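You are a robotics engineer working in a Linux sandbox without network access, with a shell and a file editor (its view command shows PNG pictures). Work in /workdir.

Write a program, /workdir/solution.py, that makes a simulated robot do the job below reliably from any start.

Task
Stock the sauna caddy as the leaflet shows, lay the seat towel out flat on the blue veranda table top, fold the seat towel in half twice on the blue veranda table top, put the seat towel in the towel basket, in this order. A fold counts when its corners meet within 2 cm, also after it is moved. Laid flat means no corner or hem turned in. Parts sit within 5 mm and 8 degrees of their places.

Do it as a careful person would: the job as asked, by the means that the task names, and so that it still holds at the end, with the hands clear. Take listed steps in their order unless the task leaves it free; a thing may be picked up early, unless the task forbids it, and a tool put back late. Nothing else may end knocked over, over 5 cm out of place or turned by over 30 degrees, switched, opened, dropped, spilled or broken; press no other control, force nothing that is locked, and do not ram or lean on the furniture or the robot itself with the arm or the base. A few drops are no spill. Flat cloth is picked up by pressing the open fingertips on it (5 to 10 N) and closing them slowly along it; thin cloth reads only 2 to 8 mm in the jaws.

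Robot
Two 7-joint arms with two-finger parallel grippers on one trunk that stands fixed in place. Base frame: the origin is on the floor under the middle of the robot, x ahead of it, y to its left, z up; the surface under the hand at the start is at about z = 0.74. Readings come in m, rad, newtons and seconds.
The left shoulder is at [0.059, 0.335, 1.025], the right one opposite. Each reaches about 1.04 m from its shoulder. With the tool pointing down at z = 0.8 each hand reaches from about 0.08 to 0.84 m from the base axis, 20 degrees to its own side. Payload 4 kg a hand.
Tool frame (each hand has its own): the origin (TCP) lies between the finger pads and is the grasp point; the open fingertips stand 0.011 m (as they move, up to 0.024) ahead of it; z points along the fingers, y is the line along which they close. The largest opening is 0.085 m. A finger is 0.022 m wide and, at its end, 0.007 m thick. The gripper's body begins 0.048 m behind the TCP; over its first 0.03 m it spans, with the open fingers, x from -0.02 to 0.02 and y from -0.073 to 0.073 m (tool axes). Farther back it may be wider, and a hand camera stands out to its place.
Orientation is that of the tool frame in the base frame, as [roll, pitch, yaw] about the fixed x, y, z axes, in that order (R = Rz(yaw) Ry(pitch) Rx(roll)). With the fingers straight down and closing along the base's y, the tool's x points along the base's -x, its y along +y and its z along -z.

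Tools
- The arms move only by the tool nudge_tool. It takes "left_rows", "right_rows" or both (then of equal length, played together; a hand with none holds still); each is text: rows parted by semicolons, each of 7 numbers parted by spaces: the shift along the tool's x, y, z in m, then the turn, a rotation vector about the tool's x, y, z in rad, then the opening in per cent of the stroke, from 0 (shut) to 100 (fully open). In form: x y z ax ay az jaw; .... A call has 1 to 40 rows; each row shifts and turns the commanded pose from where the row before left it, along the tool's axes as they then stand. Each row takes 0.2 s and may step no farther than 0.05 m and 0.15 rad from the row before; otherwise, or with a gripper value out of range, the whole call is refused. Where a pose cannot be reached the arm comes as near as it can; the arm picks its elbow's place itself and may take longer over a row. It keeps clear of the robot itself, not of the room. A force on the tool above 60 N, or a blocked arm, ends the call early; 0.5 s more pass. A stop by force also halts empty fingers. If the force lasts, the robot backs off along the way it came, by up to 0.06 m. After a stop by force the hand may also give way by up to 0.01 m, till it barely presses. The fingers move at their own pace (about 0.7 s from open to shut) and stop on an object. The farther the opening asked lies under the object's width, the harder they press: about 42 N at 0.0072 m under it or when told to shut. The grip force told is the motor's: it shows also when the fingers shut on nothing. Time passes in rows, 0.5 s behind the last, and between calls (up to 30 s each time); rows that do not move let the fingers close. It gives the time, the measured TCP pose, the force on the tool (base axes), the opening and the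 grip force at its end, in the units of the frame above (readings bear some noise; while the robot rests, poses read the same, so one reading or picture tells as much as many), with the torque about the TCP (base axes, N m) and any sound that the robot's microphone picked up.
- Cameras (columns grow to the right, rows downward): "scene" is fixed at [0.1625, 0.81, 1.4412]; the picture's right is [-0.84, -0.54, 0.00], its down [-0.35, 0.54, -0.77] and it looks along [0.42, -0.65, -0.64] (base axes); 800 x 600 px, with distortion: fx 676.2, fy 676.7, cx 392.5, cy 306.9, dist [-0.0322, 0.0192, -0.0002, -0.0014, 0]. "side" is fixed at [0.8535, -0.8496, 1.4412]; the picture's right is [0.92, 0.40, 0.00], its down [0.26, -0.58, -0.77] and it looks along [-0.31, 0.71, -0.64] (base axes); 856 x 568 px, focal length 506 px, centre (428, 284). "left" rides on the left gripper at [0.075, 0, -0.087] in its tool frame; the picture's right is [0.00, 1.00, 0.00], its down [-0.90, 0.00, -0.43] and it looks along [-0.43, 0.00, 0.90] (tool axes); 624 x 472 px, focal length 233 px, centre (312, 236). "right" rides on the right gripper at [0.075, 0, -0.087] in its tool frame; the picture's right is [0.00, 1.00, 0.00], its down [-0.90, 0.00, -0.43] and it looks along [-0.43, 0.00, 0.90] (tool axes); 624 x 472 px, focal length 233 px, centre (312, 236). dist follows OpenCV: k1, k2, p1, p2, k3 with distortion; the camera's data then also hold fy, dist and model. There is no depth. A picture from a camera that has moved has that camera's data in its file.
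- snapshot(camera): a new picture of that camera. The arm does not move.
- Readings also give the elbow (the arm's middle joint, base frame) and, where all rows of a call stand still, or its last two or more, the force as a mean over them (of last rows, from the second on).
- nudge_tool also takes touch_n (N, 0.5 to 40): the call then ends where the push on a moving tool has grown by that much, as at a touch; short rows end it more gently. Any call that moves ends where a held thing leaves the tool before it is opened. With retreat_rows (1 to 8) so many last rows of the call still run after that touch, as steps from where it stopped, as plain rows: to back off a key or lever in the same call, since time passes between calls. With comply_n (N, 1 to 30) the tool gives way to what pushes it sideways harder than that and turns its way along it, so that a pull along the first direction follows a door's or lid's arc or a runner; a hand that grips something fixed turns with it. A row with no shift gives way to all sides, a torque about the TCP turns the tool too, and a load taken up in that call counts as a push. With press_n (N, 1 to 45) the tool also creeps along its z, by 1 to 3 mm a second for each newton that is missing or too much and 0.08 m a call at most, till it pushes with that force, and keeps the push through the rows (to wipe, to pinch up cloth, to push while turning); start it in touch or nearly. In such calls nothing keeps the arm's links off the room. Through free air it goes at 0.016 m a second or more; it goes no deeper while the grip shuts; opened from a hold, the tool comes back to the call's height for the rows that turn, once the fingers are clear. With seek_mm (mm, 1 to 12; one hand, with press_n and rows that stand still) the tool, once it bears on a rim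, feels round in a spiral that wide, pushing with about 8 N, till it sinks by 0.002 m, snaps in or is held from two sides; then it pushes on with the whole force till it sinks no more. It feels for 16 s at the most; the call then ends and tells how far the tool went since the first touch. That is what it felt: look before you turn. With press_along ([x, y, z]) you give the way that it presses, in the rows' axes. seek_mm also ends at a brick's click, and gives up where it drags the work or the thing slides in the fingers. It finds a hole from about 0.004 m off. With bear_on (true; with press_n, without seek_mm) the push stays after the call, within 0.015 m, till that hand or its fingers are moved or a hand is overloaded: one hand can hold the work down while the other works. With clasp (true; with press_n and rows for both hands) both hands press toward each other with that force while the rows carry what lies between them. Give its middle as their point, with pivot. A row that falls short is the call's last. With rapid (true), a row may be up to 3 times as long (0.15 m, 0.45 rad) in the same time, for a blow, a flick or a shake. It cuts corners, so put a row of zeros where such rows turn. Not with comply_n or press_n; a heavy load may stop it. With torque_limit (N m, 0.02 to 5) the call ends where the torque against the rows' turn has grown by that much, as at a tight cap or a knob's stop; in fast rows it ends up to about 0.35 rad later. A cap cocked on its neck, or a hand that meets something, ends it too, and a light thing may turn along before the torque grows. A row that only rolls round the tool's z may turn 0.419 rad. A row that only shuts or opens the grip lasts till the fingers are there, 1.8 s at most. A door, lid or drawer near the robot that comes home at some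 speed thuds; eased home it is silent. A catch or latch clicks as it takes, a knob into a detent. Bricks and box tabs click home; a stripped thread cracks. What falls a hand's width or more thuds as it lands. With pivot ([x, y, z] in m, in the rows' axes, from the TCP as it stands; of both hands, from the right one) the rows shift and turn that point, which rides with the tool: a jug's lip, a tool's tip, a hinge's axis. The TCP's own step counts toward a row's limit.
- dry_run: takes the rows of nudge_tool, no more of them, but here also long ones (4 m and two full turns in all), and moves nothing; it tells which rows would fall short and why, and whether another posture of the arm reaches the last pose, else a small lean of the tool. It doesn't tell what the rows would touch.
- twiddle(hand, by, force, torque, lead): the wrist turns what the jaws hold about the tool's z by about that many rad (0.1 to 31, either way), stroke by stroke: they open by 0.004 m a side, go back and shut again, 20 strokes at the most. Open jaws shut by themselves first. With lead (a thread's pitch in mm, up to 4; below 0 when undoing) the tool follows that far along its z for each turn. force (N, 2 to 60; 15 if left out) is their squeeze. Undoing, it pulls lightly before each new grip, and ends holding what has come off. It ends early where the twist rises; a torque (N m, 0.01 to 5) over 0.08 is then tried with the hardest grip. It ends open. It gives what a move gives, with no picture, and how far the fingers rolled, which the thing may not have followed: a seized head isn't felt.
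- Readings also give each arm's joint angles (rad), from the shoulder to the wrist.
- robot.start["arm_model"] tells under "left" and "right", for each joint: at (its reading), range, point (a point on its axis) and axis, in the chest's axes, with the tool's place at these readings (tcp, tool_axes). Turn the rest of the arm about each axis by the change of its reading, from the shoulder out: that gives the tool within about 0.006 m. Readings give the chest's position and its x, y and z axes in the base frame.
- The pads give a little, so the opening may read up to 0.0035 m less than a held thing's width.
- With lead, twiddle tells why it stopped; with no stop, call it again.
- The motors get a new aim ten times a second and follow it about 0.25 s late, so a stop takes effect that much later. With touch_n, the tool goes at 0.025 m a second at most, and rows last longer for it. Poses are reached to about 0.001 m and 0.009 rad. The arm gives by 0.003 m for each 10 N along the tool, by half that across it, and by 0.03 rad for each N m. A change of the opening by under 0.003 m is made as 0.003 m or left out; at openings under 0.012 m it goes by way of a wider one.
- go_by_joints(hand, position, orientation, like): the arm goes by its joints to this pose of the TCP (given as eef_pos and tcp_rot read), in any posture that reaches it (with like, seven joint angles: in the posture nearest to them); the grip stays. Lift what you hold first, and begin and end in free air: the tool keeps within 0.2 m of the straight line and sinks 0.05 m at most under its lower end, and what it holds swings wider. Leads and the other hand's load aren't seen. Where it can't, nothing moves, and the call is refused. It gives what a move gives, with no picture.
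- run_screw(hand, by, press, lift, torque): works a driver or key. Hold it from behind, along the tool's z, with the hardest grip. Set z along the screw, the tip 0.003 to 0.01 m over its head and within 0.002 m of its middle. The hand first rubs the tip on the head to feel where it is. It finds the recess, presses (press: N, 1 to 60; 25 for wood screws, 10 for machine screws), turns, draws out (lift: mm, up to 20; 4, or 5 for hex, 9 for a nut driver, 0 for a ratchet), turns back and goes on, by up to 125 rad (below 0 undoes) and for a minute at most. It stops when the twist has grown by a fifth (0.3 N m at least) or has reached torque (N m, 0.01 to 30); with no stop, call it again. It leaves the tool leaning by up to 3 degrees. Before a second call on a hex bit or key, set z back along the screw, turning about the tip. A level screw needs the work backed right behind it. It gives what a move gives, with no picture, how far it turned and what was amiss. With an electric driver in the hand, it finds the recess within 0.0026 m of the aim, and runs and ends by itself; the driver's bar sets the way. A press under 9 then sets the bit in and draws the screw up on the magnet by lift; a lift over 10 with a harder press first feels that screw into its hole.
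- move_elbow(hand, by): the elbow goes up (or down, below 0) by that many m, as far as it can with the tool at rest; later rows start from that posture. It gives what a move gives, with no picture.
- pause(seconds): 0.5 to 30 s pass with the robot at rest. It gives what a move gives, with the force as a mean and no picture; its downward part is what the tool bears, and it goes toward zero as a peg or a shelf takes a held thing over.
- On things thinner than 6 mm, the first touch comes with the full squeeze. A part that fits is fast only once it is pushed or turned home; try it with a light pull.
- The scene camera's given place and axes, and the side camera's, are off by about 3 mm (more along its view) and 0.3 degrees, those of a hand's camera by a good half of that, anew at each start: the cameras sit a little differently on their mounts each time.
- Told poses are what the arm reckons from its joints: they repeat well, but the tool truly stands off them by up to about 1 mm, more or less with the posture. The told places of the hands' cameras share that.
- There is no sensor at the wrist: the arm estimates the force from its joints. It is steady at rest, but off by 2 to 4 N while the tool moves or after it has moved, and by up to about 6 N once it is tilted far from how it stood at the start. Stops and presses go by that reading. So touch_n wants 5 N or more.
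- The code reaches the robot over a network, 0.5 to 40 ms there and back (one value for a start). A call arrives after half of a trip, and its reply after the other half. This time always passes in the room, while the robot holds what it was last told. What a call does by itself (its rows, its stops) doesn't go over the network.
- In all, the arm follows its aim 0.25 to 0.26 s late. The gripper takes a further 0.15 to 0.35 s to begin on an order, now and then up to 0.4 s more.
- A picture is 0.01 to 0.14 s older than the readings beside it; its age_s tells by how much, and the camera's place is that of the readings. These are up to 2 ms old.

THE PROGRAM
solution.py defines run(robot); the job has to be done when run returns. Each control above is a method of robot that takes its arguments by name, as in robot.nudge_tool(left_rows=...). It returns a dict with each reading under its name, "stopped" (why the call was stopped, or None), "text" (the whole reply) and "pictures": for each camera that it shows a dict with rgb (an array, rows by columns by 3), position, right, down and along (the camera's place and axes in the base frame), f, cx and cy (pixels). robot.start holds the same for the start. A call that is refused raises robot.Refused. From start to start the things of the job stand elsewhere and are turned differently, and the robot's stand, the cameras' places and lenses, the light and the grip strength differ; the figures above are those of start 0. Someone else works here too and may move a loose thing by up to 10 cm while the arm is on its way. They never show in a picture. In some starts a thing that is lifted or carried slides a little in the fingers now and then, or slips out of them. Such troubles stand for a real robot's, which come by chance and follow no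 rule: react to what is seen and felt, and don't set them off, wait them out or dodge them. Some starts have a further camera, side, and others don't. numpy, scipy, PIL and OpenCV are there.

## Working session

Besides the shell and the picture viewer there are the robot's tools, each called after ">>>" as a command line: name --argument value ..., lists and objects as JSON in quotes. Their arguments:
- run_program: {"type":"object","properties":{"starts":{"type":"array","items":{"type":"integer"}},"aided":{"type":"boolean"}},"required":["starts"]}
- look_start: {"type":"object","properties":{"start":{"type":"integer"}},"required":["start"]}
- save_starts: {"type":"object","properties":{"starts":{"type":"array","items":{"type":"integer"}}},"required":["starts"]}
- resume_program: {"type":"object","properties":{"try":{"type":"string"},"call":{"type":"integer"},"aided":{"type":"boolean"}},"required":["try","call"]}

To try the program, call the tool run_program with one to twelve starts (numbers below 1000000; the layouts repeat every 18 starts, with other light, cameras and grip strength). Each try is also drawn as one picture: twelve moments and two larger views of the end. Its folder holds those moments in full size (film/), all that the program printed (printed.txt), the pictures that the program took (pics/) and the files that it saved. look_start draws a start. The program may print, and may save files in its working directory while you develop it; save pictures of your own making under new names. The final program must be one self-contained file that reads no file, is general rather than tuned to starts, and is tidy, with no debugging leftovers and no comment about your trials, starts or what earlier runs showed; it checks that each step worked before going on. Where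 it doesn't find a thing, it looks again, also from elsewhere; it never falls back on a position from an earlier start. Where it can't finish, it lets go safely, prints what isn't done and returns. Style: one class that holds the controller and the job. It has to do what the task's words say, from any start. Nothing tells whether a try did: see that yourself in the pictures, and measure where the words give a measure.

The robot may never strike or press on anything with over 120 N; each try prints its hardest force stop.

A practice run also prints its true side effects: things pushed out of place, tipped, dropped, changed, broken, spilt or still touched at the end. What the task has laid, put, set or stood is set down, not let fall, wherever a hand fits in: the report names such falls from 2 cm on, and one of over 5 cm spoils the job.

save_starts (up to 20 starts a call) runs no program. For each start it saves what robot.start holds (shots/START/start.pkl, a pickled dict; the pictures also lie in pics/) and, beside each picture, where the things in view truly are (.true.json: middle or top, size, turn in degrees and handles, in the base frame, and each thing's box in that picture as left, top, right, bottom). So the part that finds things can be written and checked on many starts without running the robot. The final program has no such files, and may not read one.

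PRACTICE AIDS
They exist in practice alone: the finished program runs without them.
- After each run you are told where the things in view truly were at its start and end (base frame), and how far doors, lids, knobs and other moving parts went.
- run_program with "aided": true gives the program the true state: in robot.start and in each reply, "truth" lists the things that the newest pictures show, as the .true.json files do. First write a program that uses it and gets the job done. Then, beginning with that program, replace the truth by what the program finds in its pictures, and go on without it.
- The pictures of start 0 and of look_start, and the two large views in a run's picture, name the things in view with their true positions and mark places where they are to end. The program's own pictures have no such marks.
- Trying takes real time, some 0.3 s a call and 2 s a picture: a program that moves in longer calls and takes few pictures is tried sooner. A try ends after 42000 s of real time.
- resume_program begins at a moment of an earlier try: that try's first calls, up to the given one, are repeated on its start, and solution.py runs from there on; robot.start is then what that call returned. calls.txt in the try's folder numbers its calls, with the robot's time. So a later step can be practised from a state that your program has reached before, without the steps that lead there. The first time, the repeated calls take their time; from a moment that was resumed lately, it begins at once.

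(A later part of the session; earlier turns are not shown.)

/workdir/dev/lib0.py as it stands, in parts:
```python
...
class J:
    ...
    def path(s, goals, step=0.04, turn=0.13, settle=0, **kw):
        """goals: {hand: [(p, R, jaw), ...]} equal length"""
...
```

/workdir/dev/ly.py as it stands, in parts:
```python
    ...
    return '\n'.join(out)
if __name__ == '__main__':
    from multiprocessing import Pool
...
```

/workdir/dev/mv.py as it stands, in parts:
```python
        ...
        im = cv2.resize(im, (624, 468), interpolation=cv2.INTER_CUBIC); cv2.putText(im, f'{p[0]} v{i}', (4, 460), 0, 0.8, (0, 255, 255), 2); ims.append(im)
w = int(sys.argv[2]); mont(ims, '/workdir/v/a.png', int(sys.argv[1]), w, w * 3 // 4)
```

```bash
cd /workdir; sed -n 1,115p dev/core.py; sed -n 440,662p dev/core.py
```

```text
"""Stock the sauna caddy, then spread the seat towel, fold it twice and put it in its basket."""
import re
from collections import namedtuple
from itertools import product

import cv2
import numpy as np
from scipy.optimize import least_squares
from scipy.spatial.distance import cdist
from scipy.spatial.transform import Rotation

STEPS = ("stock the caddy", "lay the towel flat", "fold it once", "fold it again", "put it in the basket")
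TABLE = 0.74
STROKE = 0.085
UP = np.array([0.0, 0.0, 1.0])
SIDE = {"left": 1.0, "right": -1.0}
OTHER = {"left": "right", "right": "left"}
SHOULDER = {"left": np.array([0.06, 0.335, 1.025]), "right": np.array([0.06, -0.335, 1.025])}
UPPER_ARM, FOREARM = 0.421, 0.314
POSTURE = [-0.2, 0.35, -0.5, 1.45, 0.2, 1.4, 2.4]

# A hand's pose. At yaw 0 the fingers close along y and the camera is on the robot's side;
# pitch leans the fingers away from the camera, roll leans them to the left.
Pose = namedtuple("Pose", "x y z yaw pitch roll gap", defaults=(0.0, 0.0, STROKE))

# Where both hands hold the towel: their middle, the fingertips' height over the table, the direction from the right hand
# to the left one, their distance, how far the fingers lean forward and toward each other, and how much higher the left is.
Hold = namedtuple("Hold", "x y lift angle span tilt splay cant", defaults=(0.0, 0.0, 0.0))

# A round part: its outline as (radius, height) from the foot up, the colour of each stretch of the
# outline and of the top, the height of the fingertips on it, and its hole in the caddy's axes.
Part = namedtuple("Part", "name outline colours tips hole")
CAN = ((0.024, 0), (0.0265, 0.004), (0.0265, 0.083), (0.024, 0.092))
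BOTTLE = ((0.017, 0), (0.017, 0.033), (0.017, 0.055), (0.017, 0.063), (0.0105, 0.074), (0.0115, 0.077), (0.0115, 0.09))
POT = ((0.0205, 0), (0.0205, 0.04), (0.021, 0.041), (0.021, 0.052))
SOAP = ((0.022, 0), (0.023, 0.002), (0.023, 0.034), (0.0215, 0.036))
BRUSH = ((0.0225, 0), (0.0225, 0.015), (0.024, 0.017), (0.024, 0.03), (0.011, 0.037), (0.011, 0.052),
         (0.0155, 0.054), (0.0155, 0.062), (0.012, 0.066))
PARTS = (  # in the leaflet's order
    Part("first can", CAN, (None, "red", None, "metal"), 0.05, (-0.035, 0.12)),
    Part("second can", CAN, (None, "red", None, "metal"), 0.05, (0.035, 0.12)),
    Part("green bottle", BOTTLE, ("green", None, "green", "green", None, "black", "black"), 0.036, (0.035, 0.043)),
    Part("brown bottle", BOTTLE, ("brown", None, "brown", "brown", None, "black", "black"), 0.036, (-0.035, 0.043)),
    Part("balm pot", POT, ("white", None, "blue", "blue"), 0.026, (0.035, -0.034)),
    Part("grey bottle", BOTTLE, ("grey", None, "grey", "grey", None, "black", "black"), 0.036, (-0.035, -0.034)),
    Part("soap", SOAP, (None, "yellow", None, "yellow"), 0.0215, (-0.035, -0.111)),
    Part("brush", BRUSH, (None,) + ("wood",) * 8, 0.0215, (0.035, -0.111)),
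)
CADDY_SIZE = (0.144, 0.32)
CADDY_TOP = TABLE + 0.022
CADDY_FLOOR = TABLE + 0.008
HOLE_PLAY = 0.0015
TALLEST = TABLE + 0.1
CARRY = 0.13  # how high a part is lifted: clear of the others even if it slides down in the fingers
LEAFLET = (0.181, 0.42, 0.265)  # depth, width and height of the leaning sheet
BASKET = (0.275, 0.225, 0.04)
TABLE_DEPTH = 0.69
CROSSBAR = 0.19  # how far forward the bar reaches on which the arms stand
TOWEL = (0.43, 0.33)
HALF = (0.43, 0.165)
QUARTER = (0.215, 0.165)
STRIPE_PITCH = 0.0684
CELL = 0.0015  # the grain of the towel's maps
LEAN = 0.5  # how far the fingers lean forward as they let a pinch go, so that it unfolds outward
LAYER = 0.0024
LIP = {1: 0.021, 2: 0.03, 4: 0.0365}  # how much length the fingers and the bend take from so many scooped layers
OVERHANG = {1: 0.013, 2: 0.0155, 4: 0.017}  # how far their edge stands out over the table's to be scooped
NEAREST = 0.225  # where the table's edge is so near that the hands can only scoop side by side straight ahead
BULGE = {1: -0.001, 2: 0.0055}  # how far the crease of so many layers stands out behind the sheet's middle
SQUEEZED = {1: 0.0007, 2: 0.0019, 4: 0.003}  # the least that the jaws read on so many layers
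# The fingertip that scoops so many layers up, as millimetres inside their edge and over the table: at its deepest (inside
# is told of where the finger passes the table's top), once it has risen, as the jaws are closing, and when they are shut.
SCOOP = {1: ((-6, -18), (10, 2), (16, 12), (31, 20)), 2: ((-3.5, -19), (12.5, 2), (18.5, 12), (33.5, 20)),
         4: ((-6, -21), (11, 2), (13, 8), (21.5, 15))}
# Its way back, in the terms of scoop_way.
UNSCOOP = np.array([(21, 8, 0, 1), (12, 8, 30, 1), (0, 8, 30, 0.6), (-12, 8, 30, 0.4), (-12, 14, 60, 0)]) / (1000, 1000, 1000, 1)
# The ways of a held edge, in lengths of the cloth that hangs from it. Up and down in a fold: how far past the crease, and how high.
# A descent: how far from where it hung, how high, and the fingers' lean.
UPSWING = ((-0.8, 0.33), (-0.61, 0.56), (-0.35, 0.73), (-0.05, 0.81), (0.25, 0.8), (0.5, 0.65), (0.72, 0.44))
DOWNSWING = ((0.85, 0.28), (0.96, 0.11), (1.02, 0.02))
DESCENT = ((0, 1.3, 0), (0, 1.0, 0), (0.15, 0.92, 0), (0.45, 0.73, 0.1), (0.75, 0.44, 0.2), (0.95, 0.13, 0.35), (1.04, 0, 0.35))
LEAVE = ((0.0, 0.0), (0.012, 0.002), (0.025, 0.007), (0.028, 0.03))  # how far ahead and how high a hand goes as it lets an edge go
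READY = Hold(0.45, 0.0, 0.25, np.pi / 2, 0.5)
PIN = 0.072  # how far inside a tip the cloth is pinned for ironing
SKIM = 0.004  # how far over the cloth the ironing finger passes
FLAT = 0.01  # how much a flat towel's outline may lack at a corner
LAST_ROUND = 1500  # seconds after which a folded towel is not opened anew
PATIENCE = 2100  # seconds after which laying it flat is given up
SQUARE = np.array([(-0.5, -0.5), (0.5, -0.5), (0.5, 0.5), (-0.5, 0.5)])

# Cloth as seen from above: its outline (counter-clockwise) and area, a map of its red stripes with the
# place of that map's first cell, and whether the picture's border cuts it.
Cloth = namedtuple("Cloth", "outline area origin red cut")

# A hem as a polyline with the cloth on its left, the length of cloth that hangs from it, and how whole it looks.
Hem = namedtuple("Hem", "line drop merit")

# A sheet that is being folded. For the left and the right side: where its near corner lay, where its far corner lies, and
# the length from the fingers to the crease. Then the distance of the hands, and the number of layers.
Flap = namedtuple("Flap", "near far free span layers")

# The holds of a lay: where the cloth is taken, lifted, drawn down, and left.
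Lay = namedtuple("Lay", "grip up down off")

# Colours as the middle and the spread of log(red / green), log(blue / green) and log(brightness).
COLOURS = {
    "table": ((-0.42, 0.26, -0.7), (0.14, 0.09, 0.6)), "black": ((0.06, -0.03, -1.45), (0.14, 0.12, 0.4)),
    "blue": ((-0.42, 0.41, -0.22), (0.15, 0.09, 0.25)), "brown": ((0.37, -0.28, -1.2), (0.14, 0.2, 0.4)),
    "green": ((-0.53, -0.42, -1.1), (0.16, 0.18, 0.45)), "grey": ((-0.02, 0.03, -0.8), (0.09, 0.08, 0.35)),
    "metal": ((0.32, -0.3, -0.55), (0.18, 0.24, 0.35)), "red": ((1.1, 0.27, -0.7), (0.35, 0.16, 0.4)),
    "white": ((0.02, -0.03, -0.45), (0.08, 0.08, 0.45)), "wood": ((0.33, -0.5, -0.3), (0.08, 0.11, 0.4)),
    "yellow": ((0.07, -0.52, -0.2), (0.09, 0.2, 0.3)),
}



def find_basket(views, low=(0.3, -0.65, -0.8), high=(0.8, -0.1, 0.8)):
    corners = np.array([(-0.5, -0.5, 1), (0.5, -0.5, 1), (0.5, 0.5, 1), (-0.5, 0.5, 1)]) * BASKET + TABLE * UP
    return fit_outline(views, lambda soft: soft[..., 0] - 0.5 * soft[..., 2], corners, low, high)


def warmth(view, grid, z=TABLE + 0.003):
    """For the points of a level grid: log(red / blue), log(red / green), red, and whether they are in view."""
    pixels = project(view, raised(grid, z))
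    red, green, blue = np.moveaxis(np.log(sample(view["rgb"], pixels) + 0.02), -1, 0)
    return cv2.GaussianBlur(red - blue, (0, 0), 0.8), red - green, np.exp(red), sample(view["free"], pixels) > 0.5


def table_front(view):
    """The x of the table's front edge, or None if too little of it shows."""
    grid = plane_grid((0.1, -0.4), (0.7, 0.4), 0.003)
    warm, _, _, shown = warmth(view, grid)
    blue = cv2.morphologyEx(np.uint8(shown & (warm < np.percentile(warm[shown], 8) + 0.3)), cv2.MORPH_OPEN, np.ones((9, 9)))
    first = blue.argmax(0)
    edge = grid[first[(first > 3) & shown[first - 3, np.arange(len(first))]], 0, 0]
    return np.percentile(edge, 30) if len(edge) > 40 else None


def sight_edge(view, end, outward, along, z):
    """The end of a cloth's edge, which runs up to it along a way, moved outward or inward to where that edge shows."""
    across = np.arange(-0.035, 0.0351, 0.001)
    warm = warmth(view, end + across[:, None] * outward - np.arange(0.012, 0.04, 0.002)[:, None, None] * along, z)[0]
    table = np.median(warm[:, -4:])
    cloth = np.cumsum((warm > table + 0.5 * max(np.percentile(warm[:, :8], 30) - table, 0.4))[:, ::-1], axis=1) > 0
    return end + (across[0] + 0.001 * np.median(cloth.sum(1) - 0.5)) * outward


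def sight_corner(view, corner, aside, z):
    """Where a cloth's far edge meets the edge that faces a way aside, near an expected corner."""
    ways = np.array([heading(0.0), aside])
    for outward, along in (ways, ways[::-1], ways):
        corner = sight_edge(view, corner, outward, along, z)
    return corner


def map_cloth(view, grid, clear):
    """The largest red-striped thing that lies on the clear part of the blue table, or None."""
    warm, redness, light, shown = warmth(view, grid)
    clear = clear & shown
    table = np.percentile(warm[clear], 20) if clear.any() else 0.0
    other = clear & (warm > table + 0.35)
    if other.sum() < 3000:
        return None
    lit = light > 0.38 * np.percentile(light[other], 95)  # the table is warm too where it lies in deep shadow
    mask = np.uint8(clear & lit & (warm > 0.4 * table + 0.6 * np.median(warm[other & lit])))
    mask = cv2.morphologyEx(cv2.morphologyEx(mask, cv2.MORPH_CLOSE, np.ones((3, 3))), cv2.MORPH_OPEN, np.ones((2, 2)))
    stripes = redness > np.median(redness[other & lit]) + 0.35
    contours = cv2.findContours(mask, cv2.RETR_EXTERNAL, cv2.CHAIN_APPROX_NONE)[0]
    for contour in sorted(contours, key=cv2.contourArea, reverse=True)[:3]:
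        mask = cv2.drawContours(np.zeros_like(mask), [contour], 0, 1, cv2.FILLED)
        if np.sum(mask & stripes) > 100:
            return Cloth(grid[0, 0] + contour[:, 0, ::-1] * CELL, mask.sum() * CELL ** 2, grid[0, 0],
                         np.float32(mask & stripes), np.any(cv2.dilate(mask, np.ones((7, 7))) & ~shown))
    return None


def spaced(outline, step):
    """A closed outline's points at equal steps."""
    closed = np.vstack([outline, outline[:1]])
    way = np.r_[0, np.cumsum(np.linalg.norm(np.diff(closed, axis=0), axis=1))]
    ticks = np.arange(0, way[-1], step)
    return np.stack([np.interp(ticks, way, column) for column in closed.T], -1)


def vertices(outline, play):
    """The corners of the polygon that follows an outline within some play."""
    return cv2.approxPolyDP(np.float32(outline), play, True)[:, 0].astype(float)


def leftward(vector):
    return unit(vector)[..., ::-1] * [-1, 1]


def red_along(cloth, line, depths):
    """For points along a polyline with the cloth on its left: whether red lies at any of some depths inside."""
    length = np.linalg.norm(np.diff(line, axis=0), axis=1).sum()
    probes = spaced(line, 0.002)[:int(length / 0.002) + 1, None] + np.array(depths)[:, None] * leftward(line[-1] - line[0])
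    return sample(cloth.red, ((probes - cloth.origin) / CELL)[..., ::-1]).max(1) > 0.5


def leg(cloth, point, reach):
    """The way from a point of the outline to the one that lies a reach farther along it (or back, below 0)."""
    onward = np.roll(cloth.outline, -np.linalg.norm(cloth.outline - point, axis=1).argmin(), 0)[::int(np.sign(reach))]
    return onward[np.argmax(np.linalg.norm(onward - point, axis=1) > abs(reach))] - point


def bluntness(cloth, point, reaches):
    """How far the outline is from a square corner with straight legs at a point (rad)."""
    ahead, behind = (np.array([bearing(leg(cloth, point, way * reach)) for reach in reaches]) for way in (1, -1))
    return np.abs(wrap(behind[:, None] - ahead - np.pi / 2)).max()


def find_hems(cloth):
    """Stretches of the outline that look like hems; the stripes run along the short hems and across the long ones."""
    corners = vertices(cloth.outline, 0.003)
    blunt = np.array([min(bluntness(cloth, corner, (0.025, 0.06)), 1.0) for corner in corners])
    hems = []
    for first in range(len(corners)):
        for count in range(2, min(len(corners), 10) + 1):
            chosen = (first + np.arange(count)) % len(corners)
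            line = corners[chosen]
            chord = np.linalg.norm(line[-1] - line[0])
            if not 0.235 < chord < TOWEL[0] + 0.025 or np.any(unit(np.diff(line, axis=0)) @ unit(line[-1] - line[0]) < 0.7):
                continue
            flaws = 0.15 * blunt[chosen[[0, -1]]].sum() + 2 * np.abs((line - line[0]) @ leftward(line[-1] - line[0])).max()
            lined = red_along(cloth, line, np.arange(0.001, 0.022, 0.002)).mean()
            crossings = 0.002 * np.diff(np.flatnonzero(np.diff(np.int8(red_along(cloth, line, (0.012, 0.014)))) > 0))
            if lined > 0.8 and chord < TOWEL[1] + 0.025:
                hems.append(Hem(line, TOWEL[0], chord / TOWEL[1] - flaws - (1 - lined)))
            elif chord > 0.8 * TOWEL[0] and np.sum(np.abs(crossings - STRIPE_PITCH) < 0.007) >= 4:
                hems.append(Hem(line, TOWEL[1], chord / TOWEL[0] - flaws))
    return hems


def find_corners(cloth):
    """Places where the outline shows one of the towel's own corners, and the way from each into the cloth."""
    found = []
    for point in vertices(cloth.outline, 0.003):
        ahead, behind = leg(cloth, point, 0.035), leg(cloth, point, -0.035)
        lined = [red_along(cloth, point + np.array(line), np.arange(0.001, 0.022, 0.002)).mean()
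                 for line in ((0.15 * ahead, ahead), (behind, 0.15 * behind))]
        if bluntness(cloth, point, (0.018, 0.035)) < 0.45 and max(lined) > 0.85 and min(lined) < 0.7:
            found.append((point, unit(unit(ahead) + unit(behind))))
    return found


def find_tip(cloth, direction):
    """The outline's farthest point in a direction, and the way from there into the cloth."""
    tip = cloth.outline[np.argmax(cloth.outline @ direction)]
    ahead, behind = bearing(leg(cloth, tip, 0.035)), bearing(leg(cloth, tip, -0.035))
    return tip, heading(ahead + (behind - ahead) % (2 * np.pi) / 2)


def fit_sheet(cloth):
    """The four corners of straight sides laid along the outline, and how far the outline strays from them."""
    points = spaced(cloth.outline, 0.003)
    corners = cv2.boxPoints(cv2.minAreaRect(np.float32(points))).astype(float)
    for _ in range(3):
        normals = leftward(np.roll(corners, -1, 0) - corners)
        nearest = np.abs(np.sum((points[:, None] - corners) * normals, axis=-1)).argmin(1)
        if np.bincount(nearest, minlength=4).min() < 5:
            break
        lines = np.array([cv2.fitLine(np.float32(1000 * points[nearest == side]), cv2.DIST_L1, 0, 0.01, 0.01)[:, 0]
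                          for side in range(4)])
        normals = leftward(lines[:, :2])
        levels = np.sum(normals * lines[:, 2:], axis=1) / 1000
        corners = np.array([np.linalg.lstsq(normals[[side - 1, side]], levels[[side - 1, side]], rcond=None)[0]
                            for side in range(4)])
    strays = np.linalg.norm(spaced(corners, 0.002)[:, None] - points, axis=-1)
    return corners, max(strays.min(0).max(), strays.min(1).max())


def mismatch(cloth):
    """How ill the layers of the twice folded towel meet at its near right corner; up to 1 is neat.

    Layers that miss each other show in the outline, and in how far the top one's first stripe lies from the end."""
    corners, stray = fit_sheet(cloth)
    corner, after, _, before = np.roll(corners, -np.argmin(corners.sum(1)), 0)
    across, along = sorted((after - corner, before - corner), key=np.linalg.norm)
    probes = plane_grid((0.015, -0.01), (0.06, 0.06), 0.001)
    red = sample(cloth.red, ((corner + probes @ unit(np.array([across, along])) - cloth.origin) / CELL)[..., ::-1]) > 0.5
    stripe = np.median(np.max(red * probes[..., 1], axis=1))
    length, width = np.linalg.norm([along, across], axis=1) - QUARTER
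    return max(stray / 0.0165, abs(length) / 0.02, abs(width - 0.003) / 0.0115, abs(stripe - 0.0225) / 0.016)


def edges(corners, way):
    """A sheet's rear and front edge along a way, each from its right end to its left one."""
    pairs = np.split(corners[np.argsort(corners @ way)], 2)
    return np.array([pair[np.argsort(pair @ leftward(way))] for pair in pairs])


def inset(edge, distance):
    """The point of an edge at a distance from its start, or from its end if the distance is below 0."""
    return edge[int(distance < 0)] + distance * unit(edge[1] - edge[0])


def squared(corners, side, size):
    """A folded sheet's corners as its open side (0 right, 1 left) tells them; the creases stand too high to be measured."""
    near, far = edges(corners, heading(0.0))[:, side]
    return placed(np.r_[(near + far) / 2, bearing(far - near)], (SQUARE + (0.0, 0.5 - side)) * size)


def scoop_way(layers, extra):
    """The way of the fingertip that scoops up an edge which stands out by some extra length.

    Each row tells how far it is inside, how high, the opening, and the share of the fingers' full slant."""
    dip, risen, closing, shut = np.c_[np.array(SCOOP[layers]) / 1000 + (extra, 0), (STROKE, STROKE, 0.064, 0), np.ones(4)]
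    return np.vstack([(-0.012, 0.008, 0.06, 0), (-0.012, 0.018, 0.06, 0), (-0.013, 0.004, STROKE, 1), (-0.014, *dip[1:]),
                      np.linspace(dip, risen, 6), np.linspace(risen, closing, 4)[1:3], np.linspace(closing, shut, 10), shut])


def hold_between(left, right):
    """The hold whose fingertips are at two points, given as x, y and height over the table."""
    return Hold(*(left + right) / 2, np.pi / 2 + wrap(bearing(left - right) - np.pi / 2), np.linalg.norm(left - right))


def forward(hold):
    return heading(hold.angle - np.pi / 2)


def wrist(pose):
    return pose[:3] - 0.31 * tool_axes(pose)[:, 2]


def forearm(hand, pose):
    """Points along a forearm whose elbow is up."""
    arm = wrist(pose) - SHOULDER[hand]
    span = np.linalg.norm(arm)
    along = min((span ** 2 + UPPER_ARM ** 2 - FOREARM ** 2) / (2 * span), UPPER_ARM)
    elbow = along * unit(arm) + np.sqrt(UPPER_ARM ** 2 - along ** 2) * unit(np.cross(arm, np.cross(UP, arm)))
    return SHOULDER[hand] + np.linspace(elbow, arm, 20)


def shifted(hold, step, rise=0.0):
    return hold._replace(x=hold.x + step[0], y=hold.y + step[1], lift=hold.lift + rise)
```

```bash
cd /workdir; sed -n 1555,1884p dev/core.py
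```

```text
        self.peek(*strokes)
        for lift in (0.03, 0.1):
            self.move({hand: [pose(steps[-1][0], lift, SKIM)] for hand, pose in strokes.items()})

    def smooth(self, cloth, corners, least):
        """Iron those corners of the flat towel that lack some least length, two at a time."""
        self.park(*SIDE)
        for edge in edges(corners, heading(0.0)):
            cuts = cdist(edge, cloth.outline).min(1)
            self.iron({hand: (tip, unit(np.sign(within(np.r_[corners.mean(0), bearing(edge[1] - edge[0])], tip)) @ spin(-bearing(edge[1] - edge[0]))),
                              max(cut, 0.014) * (cut > 0.007))
                       for hand, tip, cut in zip(("right", "left"), edge, cuts) if cut >= least})
            self.peek(*SIDE)
        self.park(*SIDE)

    def lies_as(self, cloth, size, stray, misfit):
        """The corners, long side first, if the cloth lies as a rectangle of a size within some limits; otherwise None."""
        if cloth is None or cloth.cut:
            return None
        corners, strayed = fit_sheet(cloth)
        sides = np.linalg.norm(np.roll(corners, -1, 0) - corners, axis=1)
        first = int(sides[0] + sides[2] < sides[1] + sides[3])
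        errors = np.roll(sides, -first) - np.tile(size, 2)
        self.note("sheet", np.round(errors * 1000), "stray", round(strayed * 1000, 1), "area", round(cloth.area / np.prod(size), 3))
        return np.roll(corners, -first, 0) if strayed < stray and np.abs(errors).max() < misfit else None

    def choose_lay(self, cloth, corners):
        """The kind of lay that best mends a towel which lies nearly flat.

        A lay opens what is turned up at the trailing hem; what is tucked under has to pass over the table's edge."""
        near, far = (cdist(edge, cloth.outline).min(1).max() > FLAT for edge in edges(corners, heading(0.0)))
        length, width = (np.linalg.norm(np.diff(edges(corners, heading(angle)), axis=1), axis=-1).min() for angle in (0.0, np.pi / 2))
        if self.last_lay == "flip" and (far or width < TOWEL[1] - 0.01):
            return "near"
        if length < TOWEL[0] - 0.012:
            return "flip" if self.last_lay == "side" and width > TOWEL[1] - 0.01 and not near else "far" if self.last_lay == "side" else "side"
        if self.last_lay != "far" and (near or not far and self.last_lay != "near"):
            return "far"
        return "near" if self.last_lay == "far" and width < TOWEL[1] - 0.01 else "flip"

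    def spread(self, cloth, turn, wish):
        """Open the towel further: by a hem where one shows, if possible with the kind of lay wished for, otherwise by its tips."""
        options = []
        for hem in find_hems(cloth) if self.stalled < 3 else []:
            far = leftward(hem.line[-1] - hem.line[0])[0] < 0
            for kind in ["side"] if hem.drop == TOWEL[0] else ["far"] if far else ["near", "flip"]:
                liking = (kind == wish) + 0.15 * (kind == "far") - 0.1 * (kind == "flip") - 0.2 * (kind == self.last_lay)
                options.append((hem.merit + liking - 0.6 * self.balked.count(kind), hem, kind))
        options.sort(key=lambda option: -option[0])
        self.note("hems", wish, [(np.round(hem.line[[0, -1]], 3).tolist(), round(float(merit), 2), kind) for merit, hem, kind in options[:3]])
        if any(self.lay_by_hem(cloth, hem, kind) for _, hem, kind in options[:10]):
            self.stalled = self.stalled + 1 if cloth.area < 0.75 * np.prod(TOWEL) else 0
        else:
            self.stalled, self.last_lay = 0, None
            self.open_heap(cloth, turn)

    def lay_flat(self):
        """Open the towel out until it lies flat. Returns its corners, or None."""
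        smoothed, unseen = False, 0
        for turn in range(30):
            self.park(*SIDE)
            cloth = self.see_towel(self.site)
            unseen += cloth is None
            if unseen > 2 or self.state["t"] > PATIENCE:
                break
            corners = self.lies_as(cloth, TOWEL, 0.07, 0.05)
            lack = 1.0 if corners is None else cdist(corners, cloth.outline).min(1).max()
            if not smoothed and 0.006 < lack < 0.045 and self.lies_as(cloth, TOWEL, 0.045, 0.014) is not None:
                self.note("STEP smooth", lack)
                self.smooth(cloth, corners, 0.006)
                smoothed = True
            elif lack < FLAT and self.lies_as(cloth, TOWEL, FLAT + 0.001, 0.012) is not None:
                self.inspect("flat")
                return corners
            elif cloth is not None:
                self.spread(cloth, turn, None if corners is None else self.choose_lay(cloth, corners))
                smoothed = False
        return None

    # ---- folding and stowing ----

    def slide(self, steps):
        """Rest the fingertips on the towel and slide it along through the hands' poses in some steps. Returns whether they arrived."""
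        if not self.move({hand: [pose._replace(z=pose.z + 0.02)] for hand, pose in steps[0].items()}, rest=1):
            return False
        paths = {}
        for hand, pose in steps[0].items():
            for _ in range(2):  # the force's reading may tell of a touch in the air
                self.go(hand, pose._replace(z=pose.z - 0.01), touch_n=5)
                level = self.tool(hand)[0][2] - pose.z - 0.002
                if level < 0:
                    break
            self.note("level", hand, round(level + 0.002, 4))
            paths[hand] = [step[hand]._replace(z=step[hand].z + level) for step in steps]
        return self.move(paths, pace=0.025, rest=1, stroking=True)

    def uncrumple(self, layers):
        """Where a scooped edge has crumpled between the fingers, open them till it springs straight and shut them again."""
        for hand in 3 * list(SIDE):
            if 0.005 < self.width(hand) - SQUEEZED[layers] < 0.02:
                for ahead, rise, gap, rest in ((-0.008, 0.0, 0.024, 2), (0.0, -0.004, 0.0, 4), (0.0, 0.0, 0.0, 0)):
                    self.go(hand, self.hands_at(shifted(self.hold, (ahead, 0.0), rise), gap)[hand], rest=rest, stroking=True)
                self.note("chewed", hand, self.width(hand))
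                self.peek(hand)

    def scoop(self, corners, layers):
        """Pull the towel's near edge out over the table's, lift it from below and take all its layers by their faces.

        Returns where the corners lay once they had been pulled along, or None if a hand has not got every layer."""
        self.note("seen", np.round(1000 * corners).tolist())
        near, margin = edges(corners, heading(0.0))[0], 0.03 if layers == 1 else 0.021
        start = hold_between(*raised([inset(near, -margin), inset(near, margin)], 0.0))
        play = 0.06 + max(0.0, 0.5 * (self.front - NEAREST))
        corners = within(np.r_[start[:2], start.angle], corners)

        def hands(edge, inside, lift, gap, tilt):
            lift, upright = max(lift, layers * LAYER - max(tilt, 0.0) * gap), np.sqrt(1 - tilt ** 2)
            hold = shifted(edge, (inside - min(lift, 0.0) * tilt / upright + gap / 2 * upright) * forward(edge))
            return self.hands_at(hold._replace(lift=lift, tilt=tilt), gap)

        self.twist = {"left": 0.0, "right": -np.pi} if layers == 1 else {"left": np.pi, "right": -2 * np.pi}
        if not self.approach(shifted(start, (0.02, 0.0)), 0.06):
            return self.park(*SIDE)
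        for extra in (0.0, 0.002, 0.006):
            slant = 0.39 if layers > 1 and not extra and self.front > NEAREST + 0.025 else 0.32
            brink = start._replace(x=self.front - OVERHANG[layers] - extra, y=np.clip(start.y, -play, play), angle=np.pi / 2)
            if not self.slide([hands(Hold(*step), -0.012, 0.0, 0.06, -0.04) for step in np.linspace(start, brink, 6)]):
                break
            self.true_corners("pulled")
            self.peek(*SIDE)
            way = scoop_way(layers, extra) * (1, 1, 1, slant)
            steps = [hands(brink, *step) for step in way]
            self.move({hand: [late[hand]._replace(gap=step[hand].gap) for late, step in zip(steps, steps[1:])] for hand in SIDE},
                      rest=2, stroking=True)
            self.note("scooped", [self.width(hand) for hand in SIDE], self.state["stopped"])
            self.true_corners("scooped")
            self.peek(*SIDE)
            self.hold = shifted(brink, (way[-1, 0], 0.0), way[-1, 1])._replace(tilt=slant)
            self.lip = LIP[layers] + extra
            self.uncrumple(layers)
            if self.grips(*SIDE) and min(map(self.width, SIDE)) > SQUEEZED[layers]:
                return placed(np.r_[brink[:2], brink.angle], corners)
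            steps = [hands(brink, *step) for step in UNSCOOP * (1, 1, 1, slant)]
            self.move({hand: [step[hand] for step in steps] for hand in SIDE}, rest=1, stroking=True)
            start = brink
        return self.park(*SIDE)

    def let_down(self, way, *hands):
        """Let a scooped edge go, hand after hand, and tip it over along a way. The corners keep their place if theirs is the last."""
        holds = [shifted(self.hold, ahead * way, rise) for ahead, rise in LEAVE]
        for hand in hands:
            poses = [self.hands_at(hold, 0.022)[hand] for hold in holds]
            self.go(hand, poses[0], rest=3)
            self.go(hand, *poses[1:], pace=0.012)
            self.true_corners("let " + hand)
        self.hold = holds[-1]
        self.carry(self.hold._replace(lift=0.15, tilt=0.0), gap=0.022)
        self.peek(*SIDE)
        self.park(*SIDE)

    def swung(self, flap, past, high):
        """The hold of a flap whose edge is some share of its free length past the crease and over the table."""
        tips = (flap.near + flap.far) / 2 + past * flap.free[:, None] * unit(flap.far - flap.near)
        hold = hold_between(*raised(tips, 0.009 + flap.layers * LAYER + high * flap.free.mean()))
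        return hold._replace(span=flap.span, splay=0.3, cant=high * (flap.free[0] - flap.free[1]))

    def swing_over(self, flap):
        """Swing a flap over till its crease forms; if that is not in the middle, swing back and try with another length.

        Returns the flap as it was last seen, or None if the hands were stopped."""
        steps, z = UPSWING, TABLE + flap.layers * LAYER
        for _ in range(3):
            if not self.carry(*(self.swung(flap, *step) for step in steps), pace=0.03, rest=2):
                return None
            far, creases = [], []
            for hand, corner, middle in zip(SIDE, flap.far, (flap.near + flap.far) / 2):
                view, aside = self.look(hand), np.array([0.0, SIDE[hand]])
                far.append(sight_corner(view, corner, aside, z))
                creases.append(sight_edge(view, middle, heading(np.pi), aside, z + 0.0016 * flap.layers))
            slip = far - flap.far
            spare = (np.subtract(far, creases) - (flap.far - flap.near) / 2)[:, 0] - BULGE[flap.layers]
            self.note("raw", np.round(1000 * spare, 1))
            if flap.layers > 1:  # the folded side stands too high to be sighted well
                slip[1, 1] = slip[0, 1]
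                spare[:] = spare[0] + np.clip(spare[1] + 0.004 - spare[0], -0.01, 0.01) / 4
            slip[:, 1] = slip[:, 1].mean() - 0.0015
            self.true_corners("over")
            self.note("slip", np.round(1000 * slip).tolist(), "spare", np.round(1000 * spare, 1), "free", np.round(1000 * flap.free))
            flap = flap._replace(near=flap.near + slip * (1, 0), far=flap.far + slip, free=flap.free + np.clip(spare, -0.03, 0.02))
            if abs(spare.mean()) + np.ptp(spare) / 4 < 0.006:
                break
            steps = UPSWING[5:2:-1] + UPSWING[2:]
        return flap

    def fold(self, corners, layers, size):
        """Bring the near edge, drawn taut, over onto the far one. Returns the corners of the folded towel, or None."""
        self.note("STEP fold", layers)
        corners = self.scoop(corners, layers)
        if corners is None:
            return None
        near, far = edges(corners, heading(0.0))[:, ::-1]
        free = np.linalg.norm(far - near, axis=1) / 2 - self.lip
        self.note("aim", np.round(1000 * corners).tolist(), np.round(self.hold, 4))
        flap = self.swing_over(Flap(near, far, free, 1.05 * self.hold.span, layers))
        if flap is None:
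            return self.abandon()
        for lean in (1.0, 0.75, 0.5, 0.25, 0.0):
            end = self.swung(flap, DOWNSWING[-1][0], 0.0)._replace(tilt=-0.55 * lean, splay=0.15 + 0.15 * lean)
            if all(self.fits(hand, pose) for hand, pose in self.hands_at(shifted(end, (LEAVE[2][0], 0.0), LEAVE[2][1]), 0.022).items()):
                break
        holds = [self.swung(flap, past, high)._replace(tilt=(0.9 - 2 * high) * end.tilt, splay=end.splay) for past, high in DOWNSWING]
        if not self.carry(*holds, end, pace=0.02, rest=1, stroking=True):
            return self.abandon()
        self.note("lean", lean, [self.width(hand) for hand in SIDE], np.round(self.hold, 4))
        self.true_corners("down")
        self.peek(*SIDE)
        self.let_down(forward(end), "right", "left")
        cloth = self.see_towel((near + 3 * far).mean(0) / 4, 1.05)
        self.inspect("half" if layers == 1 else "quarter")
        return self.lies_as(cloth, size, 0.02, 0.024)

    def fold_once(self, corners):
        return self.fold(corners, 1, HALF)

    def fold_again(self, corners):
        """Turn the halved towel so that an end faces the robot, and fold that end over."""
        middle = edges(corners, heading(0.0)).mean(0)
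        start = hold_between(*raised([inset(middle, -0.07), inset(middle, 0.07)], LAYER))
        play = 0.035 + 0.6 * (self.front - NEAREST)
        spots = np.array([(self.front + HALF[0] / 2 + 0.01, share * play) for share in (0, -0.5, 0.5, -1, 1)])
        spare = self.room(spots[:, None] + spaced(SQUARE * HALF, 0.005))[..., 1:] - (0.07, 0.15, 0.04)
        spot = spots[np.minimum(spare.min((1, 2)), 0).argmax()]
        holds = [shifted(start, (spot - start[:2]) * (share, share ** 2))._replace(angle=start.angle + share * (np.pi - start.angle))
                 for share in np.linspace(0, 1, 12)]
        self.note("STEP turn", holds[-1].y)
        if self.approach(start, STROKE) and self.slide([self.hands_at(hold, STROKE) for hold in holds]):
            self.hold = holds[-1]
            self.carry(self.hold._replace(lift=0.1), READY, gap=STROKE)
        self.park(*SIDE)
        corners = self.lies_as(self.see_towel(spot - (0.04, 0.0)), HALF, 0.035, 0.035)
        self.inspect("half")
        return None if corners is None else self.fold(squared(corners, 1, HALF), 2, QUARTER)

    def spin_to(self, start, end, turn):
        """Slide the twice folded towel by its middle to a place, turning it on the way. Returns how it then looks."""
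        path = [self.leaning("right", start + share * (end - start), 2 * LAYER, share ** 2 * turn - max(turn, 0) - 0.3, STROKE)
                for share in np.linspace(0, 1, 8)]
        if self.go("right", path[0]._replace(z=path[0].z + 0.1)):
            self.slide([{"right": pose} for pose in path])
        self.rise("right", 0.88)
        return self.see_towel(end, 1.0, "right")

    def stow(self, corners):
        """Take the folded towel by the end where its corners meet and lay it in the basket. Returns whether it lies neatly there."""
        self.note("STEP stow")
        self.park(*SIDE)
        self.follow_basket()
        near, far = edges(corners, heading(0.0))[:, 1]
        cloth = self.spin_to(corners.mean(0), np.array([self.front + 0.15, 0.0]), -np.pi - bearing(far - near))
        self.inspect("moved")
        corners = self.lies_as(cloth, QUARTER, 0.022, 0.028)
        self.note("mismatch", cloth and mismatch(cloth))
        if corners is None or self.state["t"] < LAST_ROUND and mismatch(cloth) > 1:
            return False
        if self.scoop(squared(corners, 0, QUARTER), 4) is None:
            return False
        length, grip = QUARTER[0] - self.lip, self.hold
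        rises = [shifted(grip, (ahead * length, 0.0), high * length) for ahead, high in ((0.05, 0.15), (0.25, 0.5), (0.6, 0.9), (0.8, 1.3))]
        holds = [Hold(*placed(self.basket, (QUARTER[0] / 2 + 0.008 - gone * length, 0.0)), 0.018 + high * length,
                      self.basket[2] + np.pi / 2, grip.span, tilt) for gone, high, tilt in DESCENT]
        if not (self.carry(*rises, holds[0], pace=0.025, rest=3) and self.grips(*SIDE)):
            return self.abandon()
        self.true_corners("hung")
        self.peek(*SIDE)
        if not self.carry(*holds[1:], pace=0.02, rest=1, stroking=True):
            return self.abandon()
        self.true_corners("down")
        self.peek(*SIDE)
        self.let_down(-0.55 * forward(self.hold), "left", "right")
        cloth = self.see_towel(self.basket[:2], 1.0, "right")
        self.inspect("stowed")
        folded = self.lies_as(cloth, QUARTER, 0.03, 0.04) is not None and mismatch(cloth) < 1
        self.note("mismatch", cloth and mismatch(cloth))
        self.note("inside", cloth and np.round(1000 * np.percentile(within(self.basket, cloth.outline), (0, 100), axis=0)).tolist())
        return folded and bool(np.all(np.abs(within(self.basket, cloth.outline)) < np.add(BASKET[:2], 0.02) / 2))

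    # ---- the whole job ----

    def tend_towel(self):
        """Lay the towel flat, fold it twice and stow it; after a step that went wrong, begin again by laying it flat."""
        for _ in range(6):
            self.done = 1
            corners = self.lay_flat()
            for fold in (self.fold_once, self.fold_again):
                if corners is not None:
                    self.done += 1
                    corners = fold(corners)
            if corners is not None and self.stow(corners):
                self.done = len(STEPS)
            if self.done == len(STEPS) or self.state["t"] > LAST_ROUND:
                return

    def leave(self):
        """Lower whatever a hand still holds till it rests, let it go, and take the hands clear."""
        for hand in SIDE:
            self.resync(hand)
            if self.state[hand + "_finger_force"] > 5 and self.width(hand) > SQUEEZED[1]:
                self.go(hand, self.goal[hand]._replace(z=TABLE + 0.035), touch_n=6)
                self.set_gap(hand, self.width(hand) + 0.015)
        self.park(*SIDE)

    def work(self):
        """Do the job, leave the hands clear, and say what is not done."""
        try:
            self.home("right")
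            self.done = int(self.stock_caddy())
            self.note("STOCKED", self.done)
            self.park("left")
            if self.done and self.find_site():
                self.tend_towel()
        except (self.robot.Refused, ValueError) as trouble:
            self.note("TROUBLE", __import__("traceback").format_exc())
            print("Cannot go on:", trouble)
        self.leave()
        if self.done < len(STEPS):
            print("Not done:", "; ".join(STEPS[self.done:]))


def run(robot):
    SaunaJob(robot).work()
```

View /workdir/runs/162_start154/film.png

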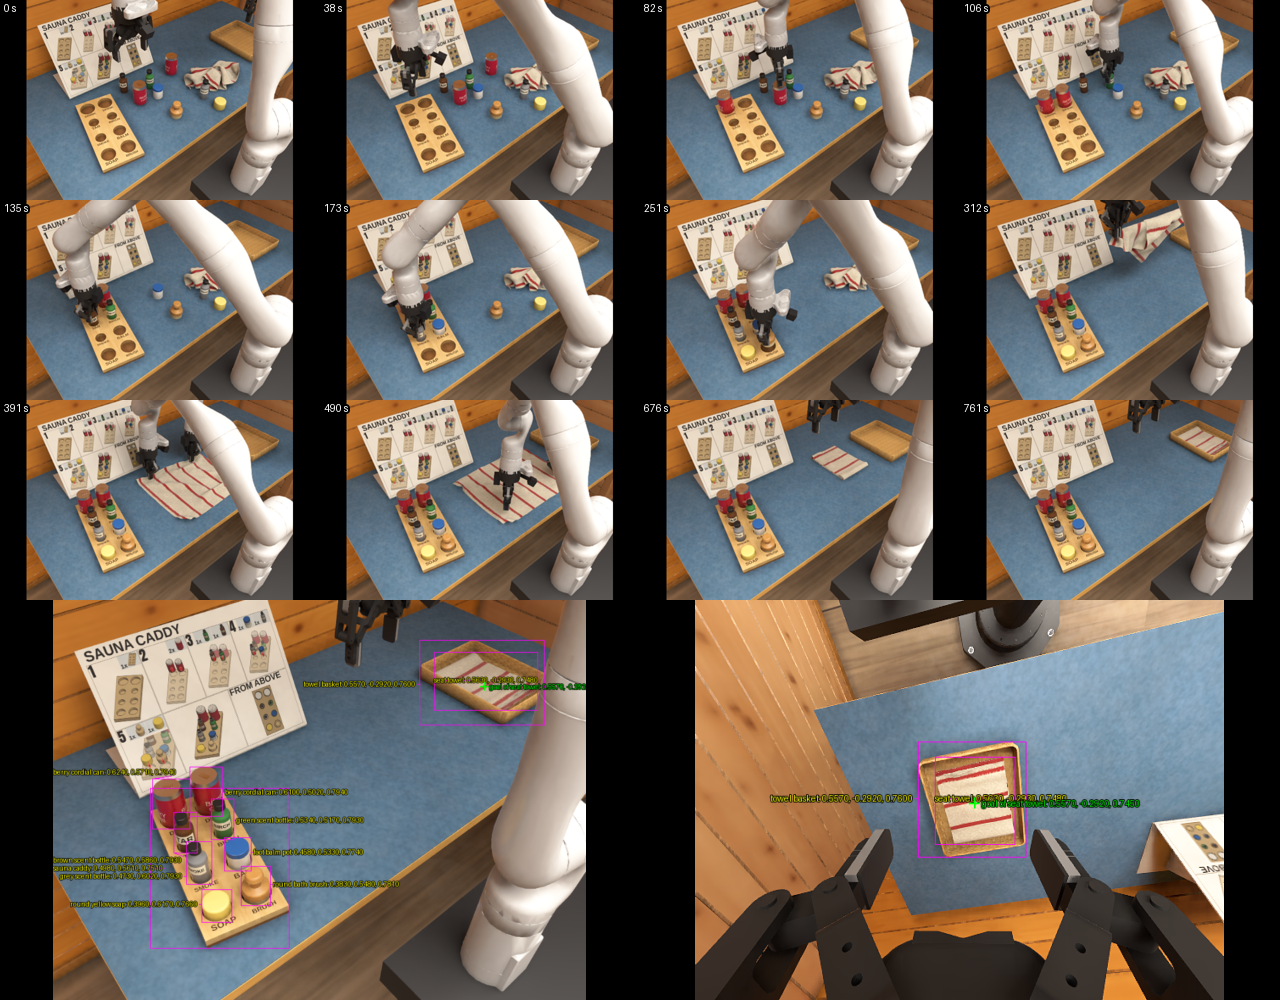

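```bash
cd /workdir; ls runs/162_start154/pics | tail -22; tail -60 runs/162_start154/calls.txt | cut -c1-170; cat runs/162_start154/pics/$(ls runs/162_start154/pics | grep json | tail -1); cat dev/neat3.py; sed -n 788,813p dev/core.py; sed -n 1140,1202p dev/core.py
```

```text
319_left.json
319_left.png
330_left.json
330_left.png
331_right.json
331_right.png
342_left.json
342_left.png
354_left.json
354_left.png
365_left.json
365_left.png
366_right.json
366_right.png
376_left.json
376_left.png
379_right.json
379_right.png
386_right.json
386_right.png
406_right.json
406_right.png
300 600.7 s nudge_tool
301 603.7 s nudge_tool
302 605.6 s nudge_tool
303 607.1 s nudge_tool
304 608.8 s nudge_tool
305 610.5 s nudge_tool
306 615.8 s nudge_tool
307 620.2 s nudge_tool
308 623.4 s nudge_tool
309 625.7 s nudge_tool
310 625.7 s snapshot
311 628.8 s nudge_tool
312 637.6 s nudge_tool
313 640.2 s nudge_tool
314 641.5 s nudge_tool
315 643.4 s nudge_tool
316 645.2 s nudge_tool
317 647.1 s nudge_tool
318 653.0 s nudge_tool
319 657.7 s nudge_tool
320 657.7 s snapshot
321 657.7 s snapshot
322 660.0 s nudge_tool
323 661.4 s nudge_tool
324 662.9 s nudge_tool
325 664.2 s nudge_tool
326 665.9 s nudge_tool
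327 667.6 s nudge_tool
328 675.9 s nudge_tool
329 678.7 s nudge_tool
330 678.7 s snapshot
331 681.5 s nudge_tool
332 683.2 s nudge_tool
333 683.2 s snapshot
334 685.6 s nudge_tool
335 686.7 s nudge_tool
336 688.5 s nudge_tool
337 695.2 s nudge_tool
338 696.3 s nudge_tool
339 703.0 s nudge_tool
340 703.0 s snapshot
341 705.6 s nudge_tool
342 713.9 s nudge_tool
343 716.2 s nudge_tool
344 717.5 s nudge_tool
345 719.9 s nudge_tool
346 721.8 s nudge_tool
347 723.8 s nudge_tool
348 730.1 s nudge_tool
349 737.1 s nudge_tool
350 741.8 s nudge_tool
351 743.1 s nudge_tool
352 744.4 s nudge_tool
353 745.7 s nudge_tool
354 747.0 s nudge_tool
355 749.1 s nudge_tool
356 757.4 s nudge_tool
357 759.3 s nudge_tool
358 759.3 s snapshot
359 761.4 s nudge_tool
{"position": [0.4919, -0.278, 1.0967], "right": [0.1552, 0.9879, -0.0025], "down": [0.8937, -0.1394, 0.4264], "along": [0.4209, -0.0684, -0.9045], "f": 232.8, "cx": 312.0, "cy": 236.0, "age_s": 0.044}from rd import *
rows = pickle.load(open('nt.pkl', 'rb'))
for t in ('moved', 'stowed'):
    print(t, [(sp, round(float(mismatch(cloth, bearing(true[:, :2].mean(0) - cloth.outline.mean(0)))), 2)) for tag, sp, name, v, cloth, true, eye in sorted(rows, key=lambda r: r[1]) if tag == t])

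    # ---- pictures ----

    def look(self, hand):
        """A picture from a hand's camera, with its gradients and a mask of what the fingers leave free."""
        picture = self.robot.snapshot(camera=hand)["pictures"][hand]
        return self.make_view(hand, picture, self.tool(hand), self.width(hand))

    def make_view(self, hand, picture, tool, gap):
        rgb = np.asarray(picture["rgb"], np.float32) / 255
        told = np.array(picture["position"]), np.array([picture[key] for key in ("right", "down", "along")])
        view = remounted(dict(hand=hand, rgb=rgb, told=told, f=picture["f"], tool=tool,
                              centre=np.array([picture["cx"], picture["cy"]]) - 0.5), self.mount[hand])
        soft = view["soft"] = cv2.GaussianBlur(np.sqrt(rgb), (0, 0), 0.7)
        view["gx"], view["gy"] = (cv2.Sobel(soft, cv2.CV_32F, *order) / 8 for order in ((1, 0), (0, 1)))
        logs = np.log(soft ** 2 + 0.02)
        view["tint"] = np.dstack([logs[..., 0] - logs[..., 1], logs[..., 2] - logs[..., 1], logs.max(-1)])
        free = np.ones(rgb.shape[:2], np.float32)
        for box in hand_boxes(gap)[:6]:
            corners = project(view, tool[0] + box_points([box], 1.0) @ tool[1].T)
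            cv2.fillConvexPoly(free, cv2.convexHull(corners.astype(np.int32)), 0)
        view["free"] = cv2.erode(free, np.ones((9, 9), np.uint8), borderType=cv2.BORDER_CONSTANT, borderValue=0)
        return view

    # ---- the caddy ----


    # ---- seeing the towel ----

    def room(self, points):
        """How far table points lie from the front edge, the basket, the caddy and the leaflet."""
        def from_box(frame, size):
            return np.linalg.norm(np.maximum(np.abs(within(frame, points)) - np.array(size[:2]) / 2, 0), axis=-1)

        stand = np.r_[placed(self.leaflet, (0.2, 0.0)), self.leaflet[2]]
        return np.stack([points[..., 0] - self.front, from_box(self.basket, BASKET), from_box(self.caddy, CADDY_SIZE),
                         from_box(stand, (0.4, LEAFLET[1]))], -1)

    def look_down(self, hand, place, z):
        """A picture of the table round a place, at which the fingers point from a height."""
        away = unit(place - SHOULDER[hand][:2])
        yaw = SIDE[hand] * max(0.0, SIDE[hand] * bearing(away) + 0.25)
        for back in np.arange(0, 0.3, 0.01):
            pose = self.leaning(hand, place - back * away, z - TABLE, yaw, STROKE)
            if (z - TABLE) * np.linalg.norm(tool_axes(pose)[:2, 2]) < back + 0.005:
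                break
        self.go(hand, pose, rest=2)
        return self.look(hand)

    def find_site(self):
        """Find the basket and the table's edge, and choose where the towel is to lie. Returns whether that worked."""
        for turn in range(4):
            shift = 0.05 * min(turn, 1) * heading(2.4 * turn)
            views = [self.look_down("right", shift + place, 1.12) for place in ((0.36, -0.2), (0.55, -0.3))]
            front, (basket, contrast) = table_front(views[0]), find_basket(views)
            self.note("front", front, "basket", basket, round(contrast, 2))
            if front is not None and contrast > 0.4:
                self.front, self.basket = front, basket
                sites = plane_grid((0.35, -0.25), (0.65, 0.25), 0.005).reshape(-1, 2)
                spare = self.room(sites[:, None] + spaced(SQUARE * TOWEL[::-1], 0.02)).min(1) - (0.055, 0.08, 0.09, 0.06)
                crowding = np.sum(np.minimum(spare, 0) ** 2, axis=1) + 0.02 * np.sum((sites - (0.48, 0.0)) ** 2, axis=1)
                self.site = sites[np.argmin(crowding)]
                self.note("site", self.site, spare[np.argmin(crowding)])
                self.park("right")
                return True
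        return False

    def map_towel(self, view):
        grid = plane_grid((self.front, self.basket[1] - 0.2), (self.front + TABLE_DEPTH - 0.05, self.caddy[1] + 0.1), CELL)
        room = self.room(grid)
        blueness = sample(view["tint"], project(view, raised(grid, TABLE)))[..., 1]
        wood = cv2.dilate(np.uint8(blueness < np.percentile(blueness, 80) - 0.55), np.ones((5, 5))) > 0
        return map_cloth(view, grid, np.all(room >= (0.005, 0.0, 0.008, 0.008), axis=-1) & ~(wood & (room[..., 1] < 0.05)))

    def see_towel(self, place, z=1.13, hand="left"):
        """Look at the towel, from higher up or farther aside until all of it shows."""
        cloth = None
        for turn in range(4):
            cloth = self.map_towel(self.look_down(hand, place + (0.01, 0.0), min(z + 0.04 * turn, 1.2)))
            if cloth is None:
                place = self.site + 0.12 * heading(2.4 * turn)
            elif cloth.cut:
                place = (cloth.outline.min(0) + cloth.outline.max(0)) / 2
            else:
                break
        self.tell("round")
        return cloth

    def follow_basket(self):
```

```bash
cd /workdir; cat > dev/lastp.py <<'EOF'
import sys, json, glob, os, numpy as np, cv2
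sys.path.insert(0,'/workdir')
import importlib.util
spec = importlib.util.spec_from_file_location('sol','/workdir/dev/solution_162.py'); S = importlib.util.module_from_spec(spec); spec.loader.exec_module(S)
def load(p):
    d = json.load(open(p[:-4]+'.json')); rgb = cv2.imread(p)[..., ::-1].astype(np.float32)/255
    return d, rgb
def rect(p, centre=None, half=0.15, cell=0.00075, z=0.75):
    d, rgb = load(p)
    pos = np.array(d['position']); R = np.array([d[k] for k in ('right','down','along')])
    def samp(c, half, cell):
        xs = np.arange(half, -half, -cell)
        g = np.stack(np.meshgrid(c[0]+xs, c[1]+xs, indexing='ij'), -1)
        P = np.dstack([g, np.full(g.shape[:2], z)]) - pos
        q = P @ R.T
        u = (d['f']*q[...,0]/q[...,2]+d['cx']-.5).astype(np.float32); v=(d['f']*q[...,1]/q[...,2]+d['cy']-.5).astype(np.float32)
        return g, cv2.remap(rgb, u, v, cv2.INTER_CUBIC)
    if centre is None:
        g, im = samp(pos[:2]+(0.08,0), 0.25, 0.002)
        l = np.log(im.clip(0)+.02); red = (l[...,0]-l[...,1] > 0.55) & (l[...,2]-l[...,1] > -0.2)
        centre = (np.percentile(g[red],3,axis=0)+np.percentile(g[red],97,axis=0))/2 if red.sum()>20 else pos[:2]
    return (samp(centre, half, cell)[1].clip(0,1)*255).astype(np.uint8)[..., ::-1].copy()
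if __name__ == '__main__':
    rows=[]
    run = sys.argv[1]
    for s in sys.argv[2:]:
        ps = sorted(glob.glob(f'/workdir/runs/{run}_start{s}/pics/*.png'), key=lambda p:int(os.path.basename(p).split('_')[0]))
        row=[]
        for k,h in ((-7,.25),(-4,.15),(-2,.15),(-1,.15)):
            im = rect(ps[k], half=h, cell=h/200); im=im[:400,:400].copy(); cv2.putText(im, f'{s} {os.path.basename(ps[k])}', (5,15), 0, .5, (255,255,255)); row.append(im)
        rows.append(np.hstack(row))
    cv2.imwrite('/workdir/v/a.png', np.vstack(rows))
EOF
python3 dev/lastp.py 162 154 144 149 153
```

```text
(no output)
```

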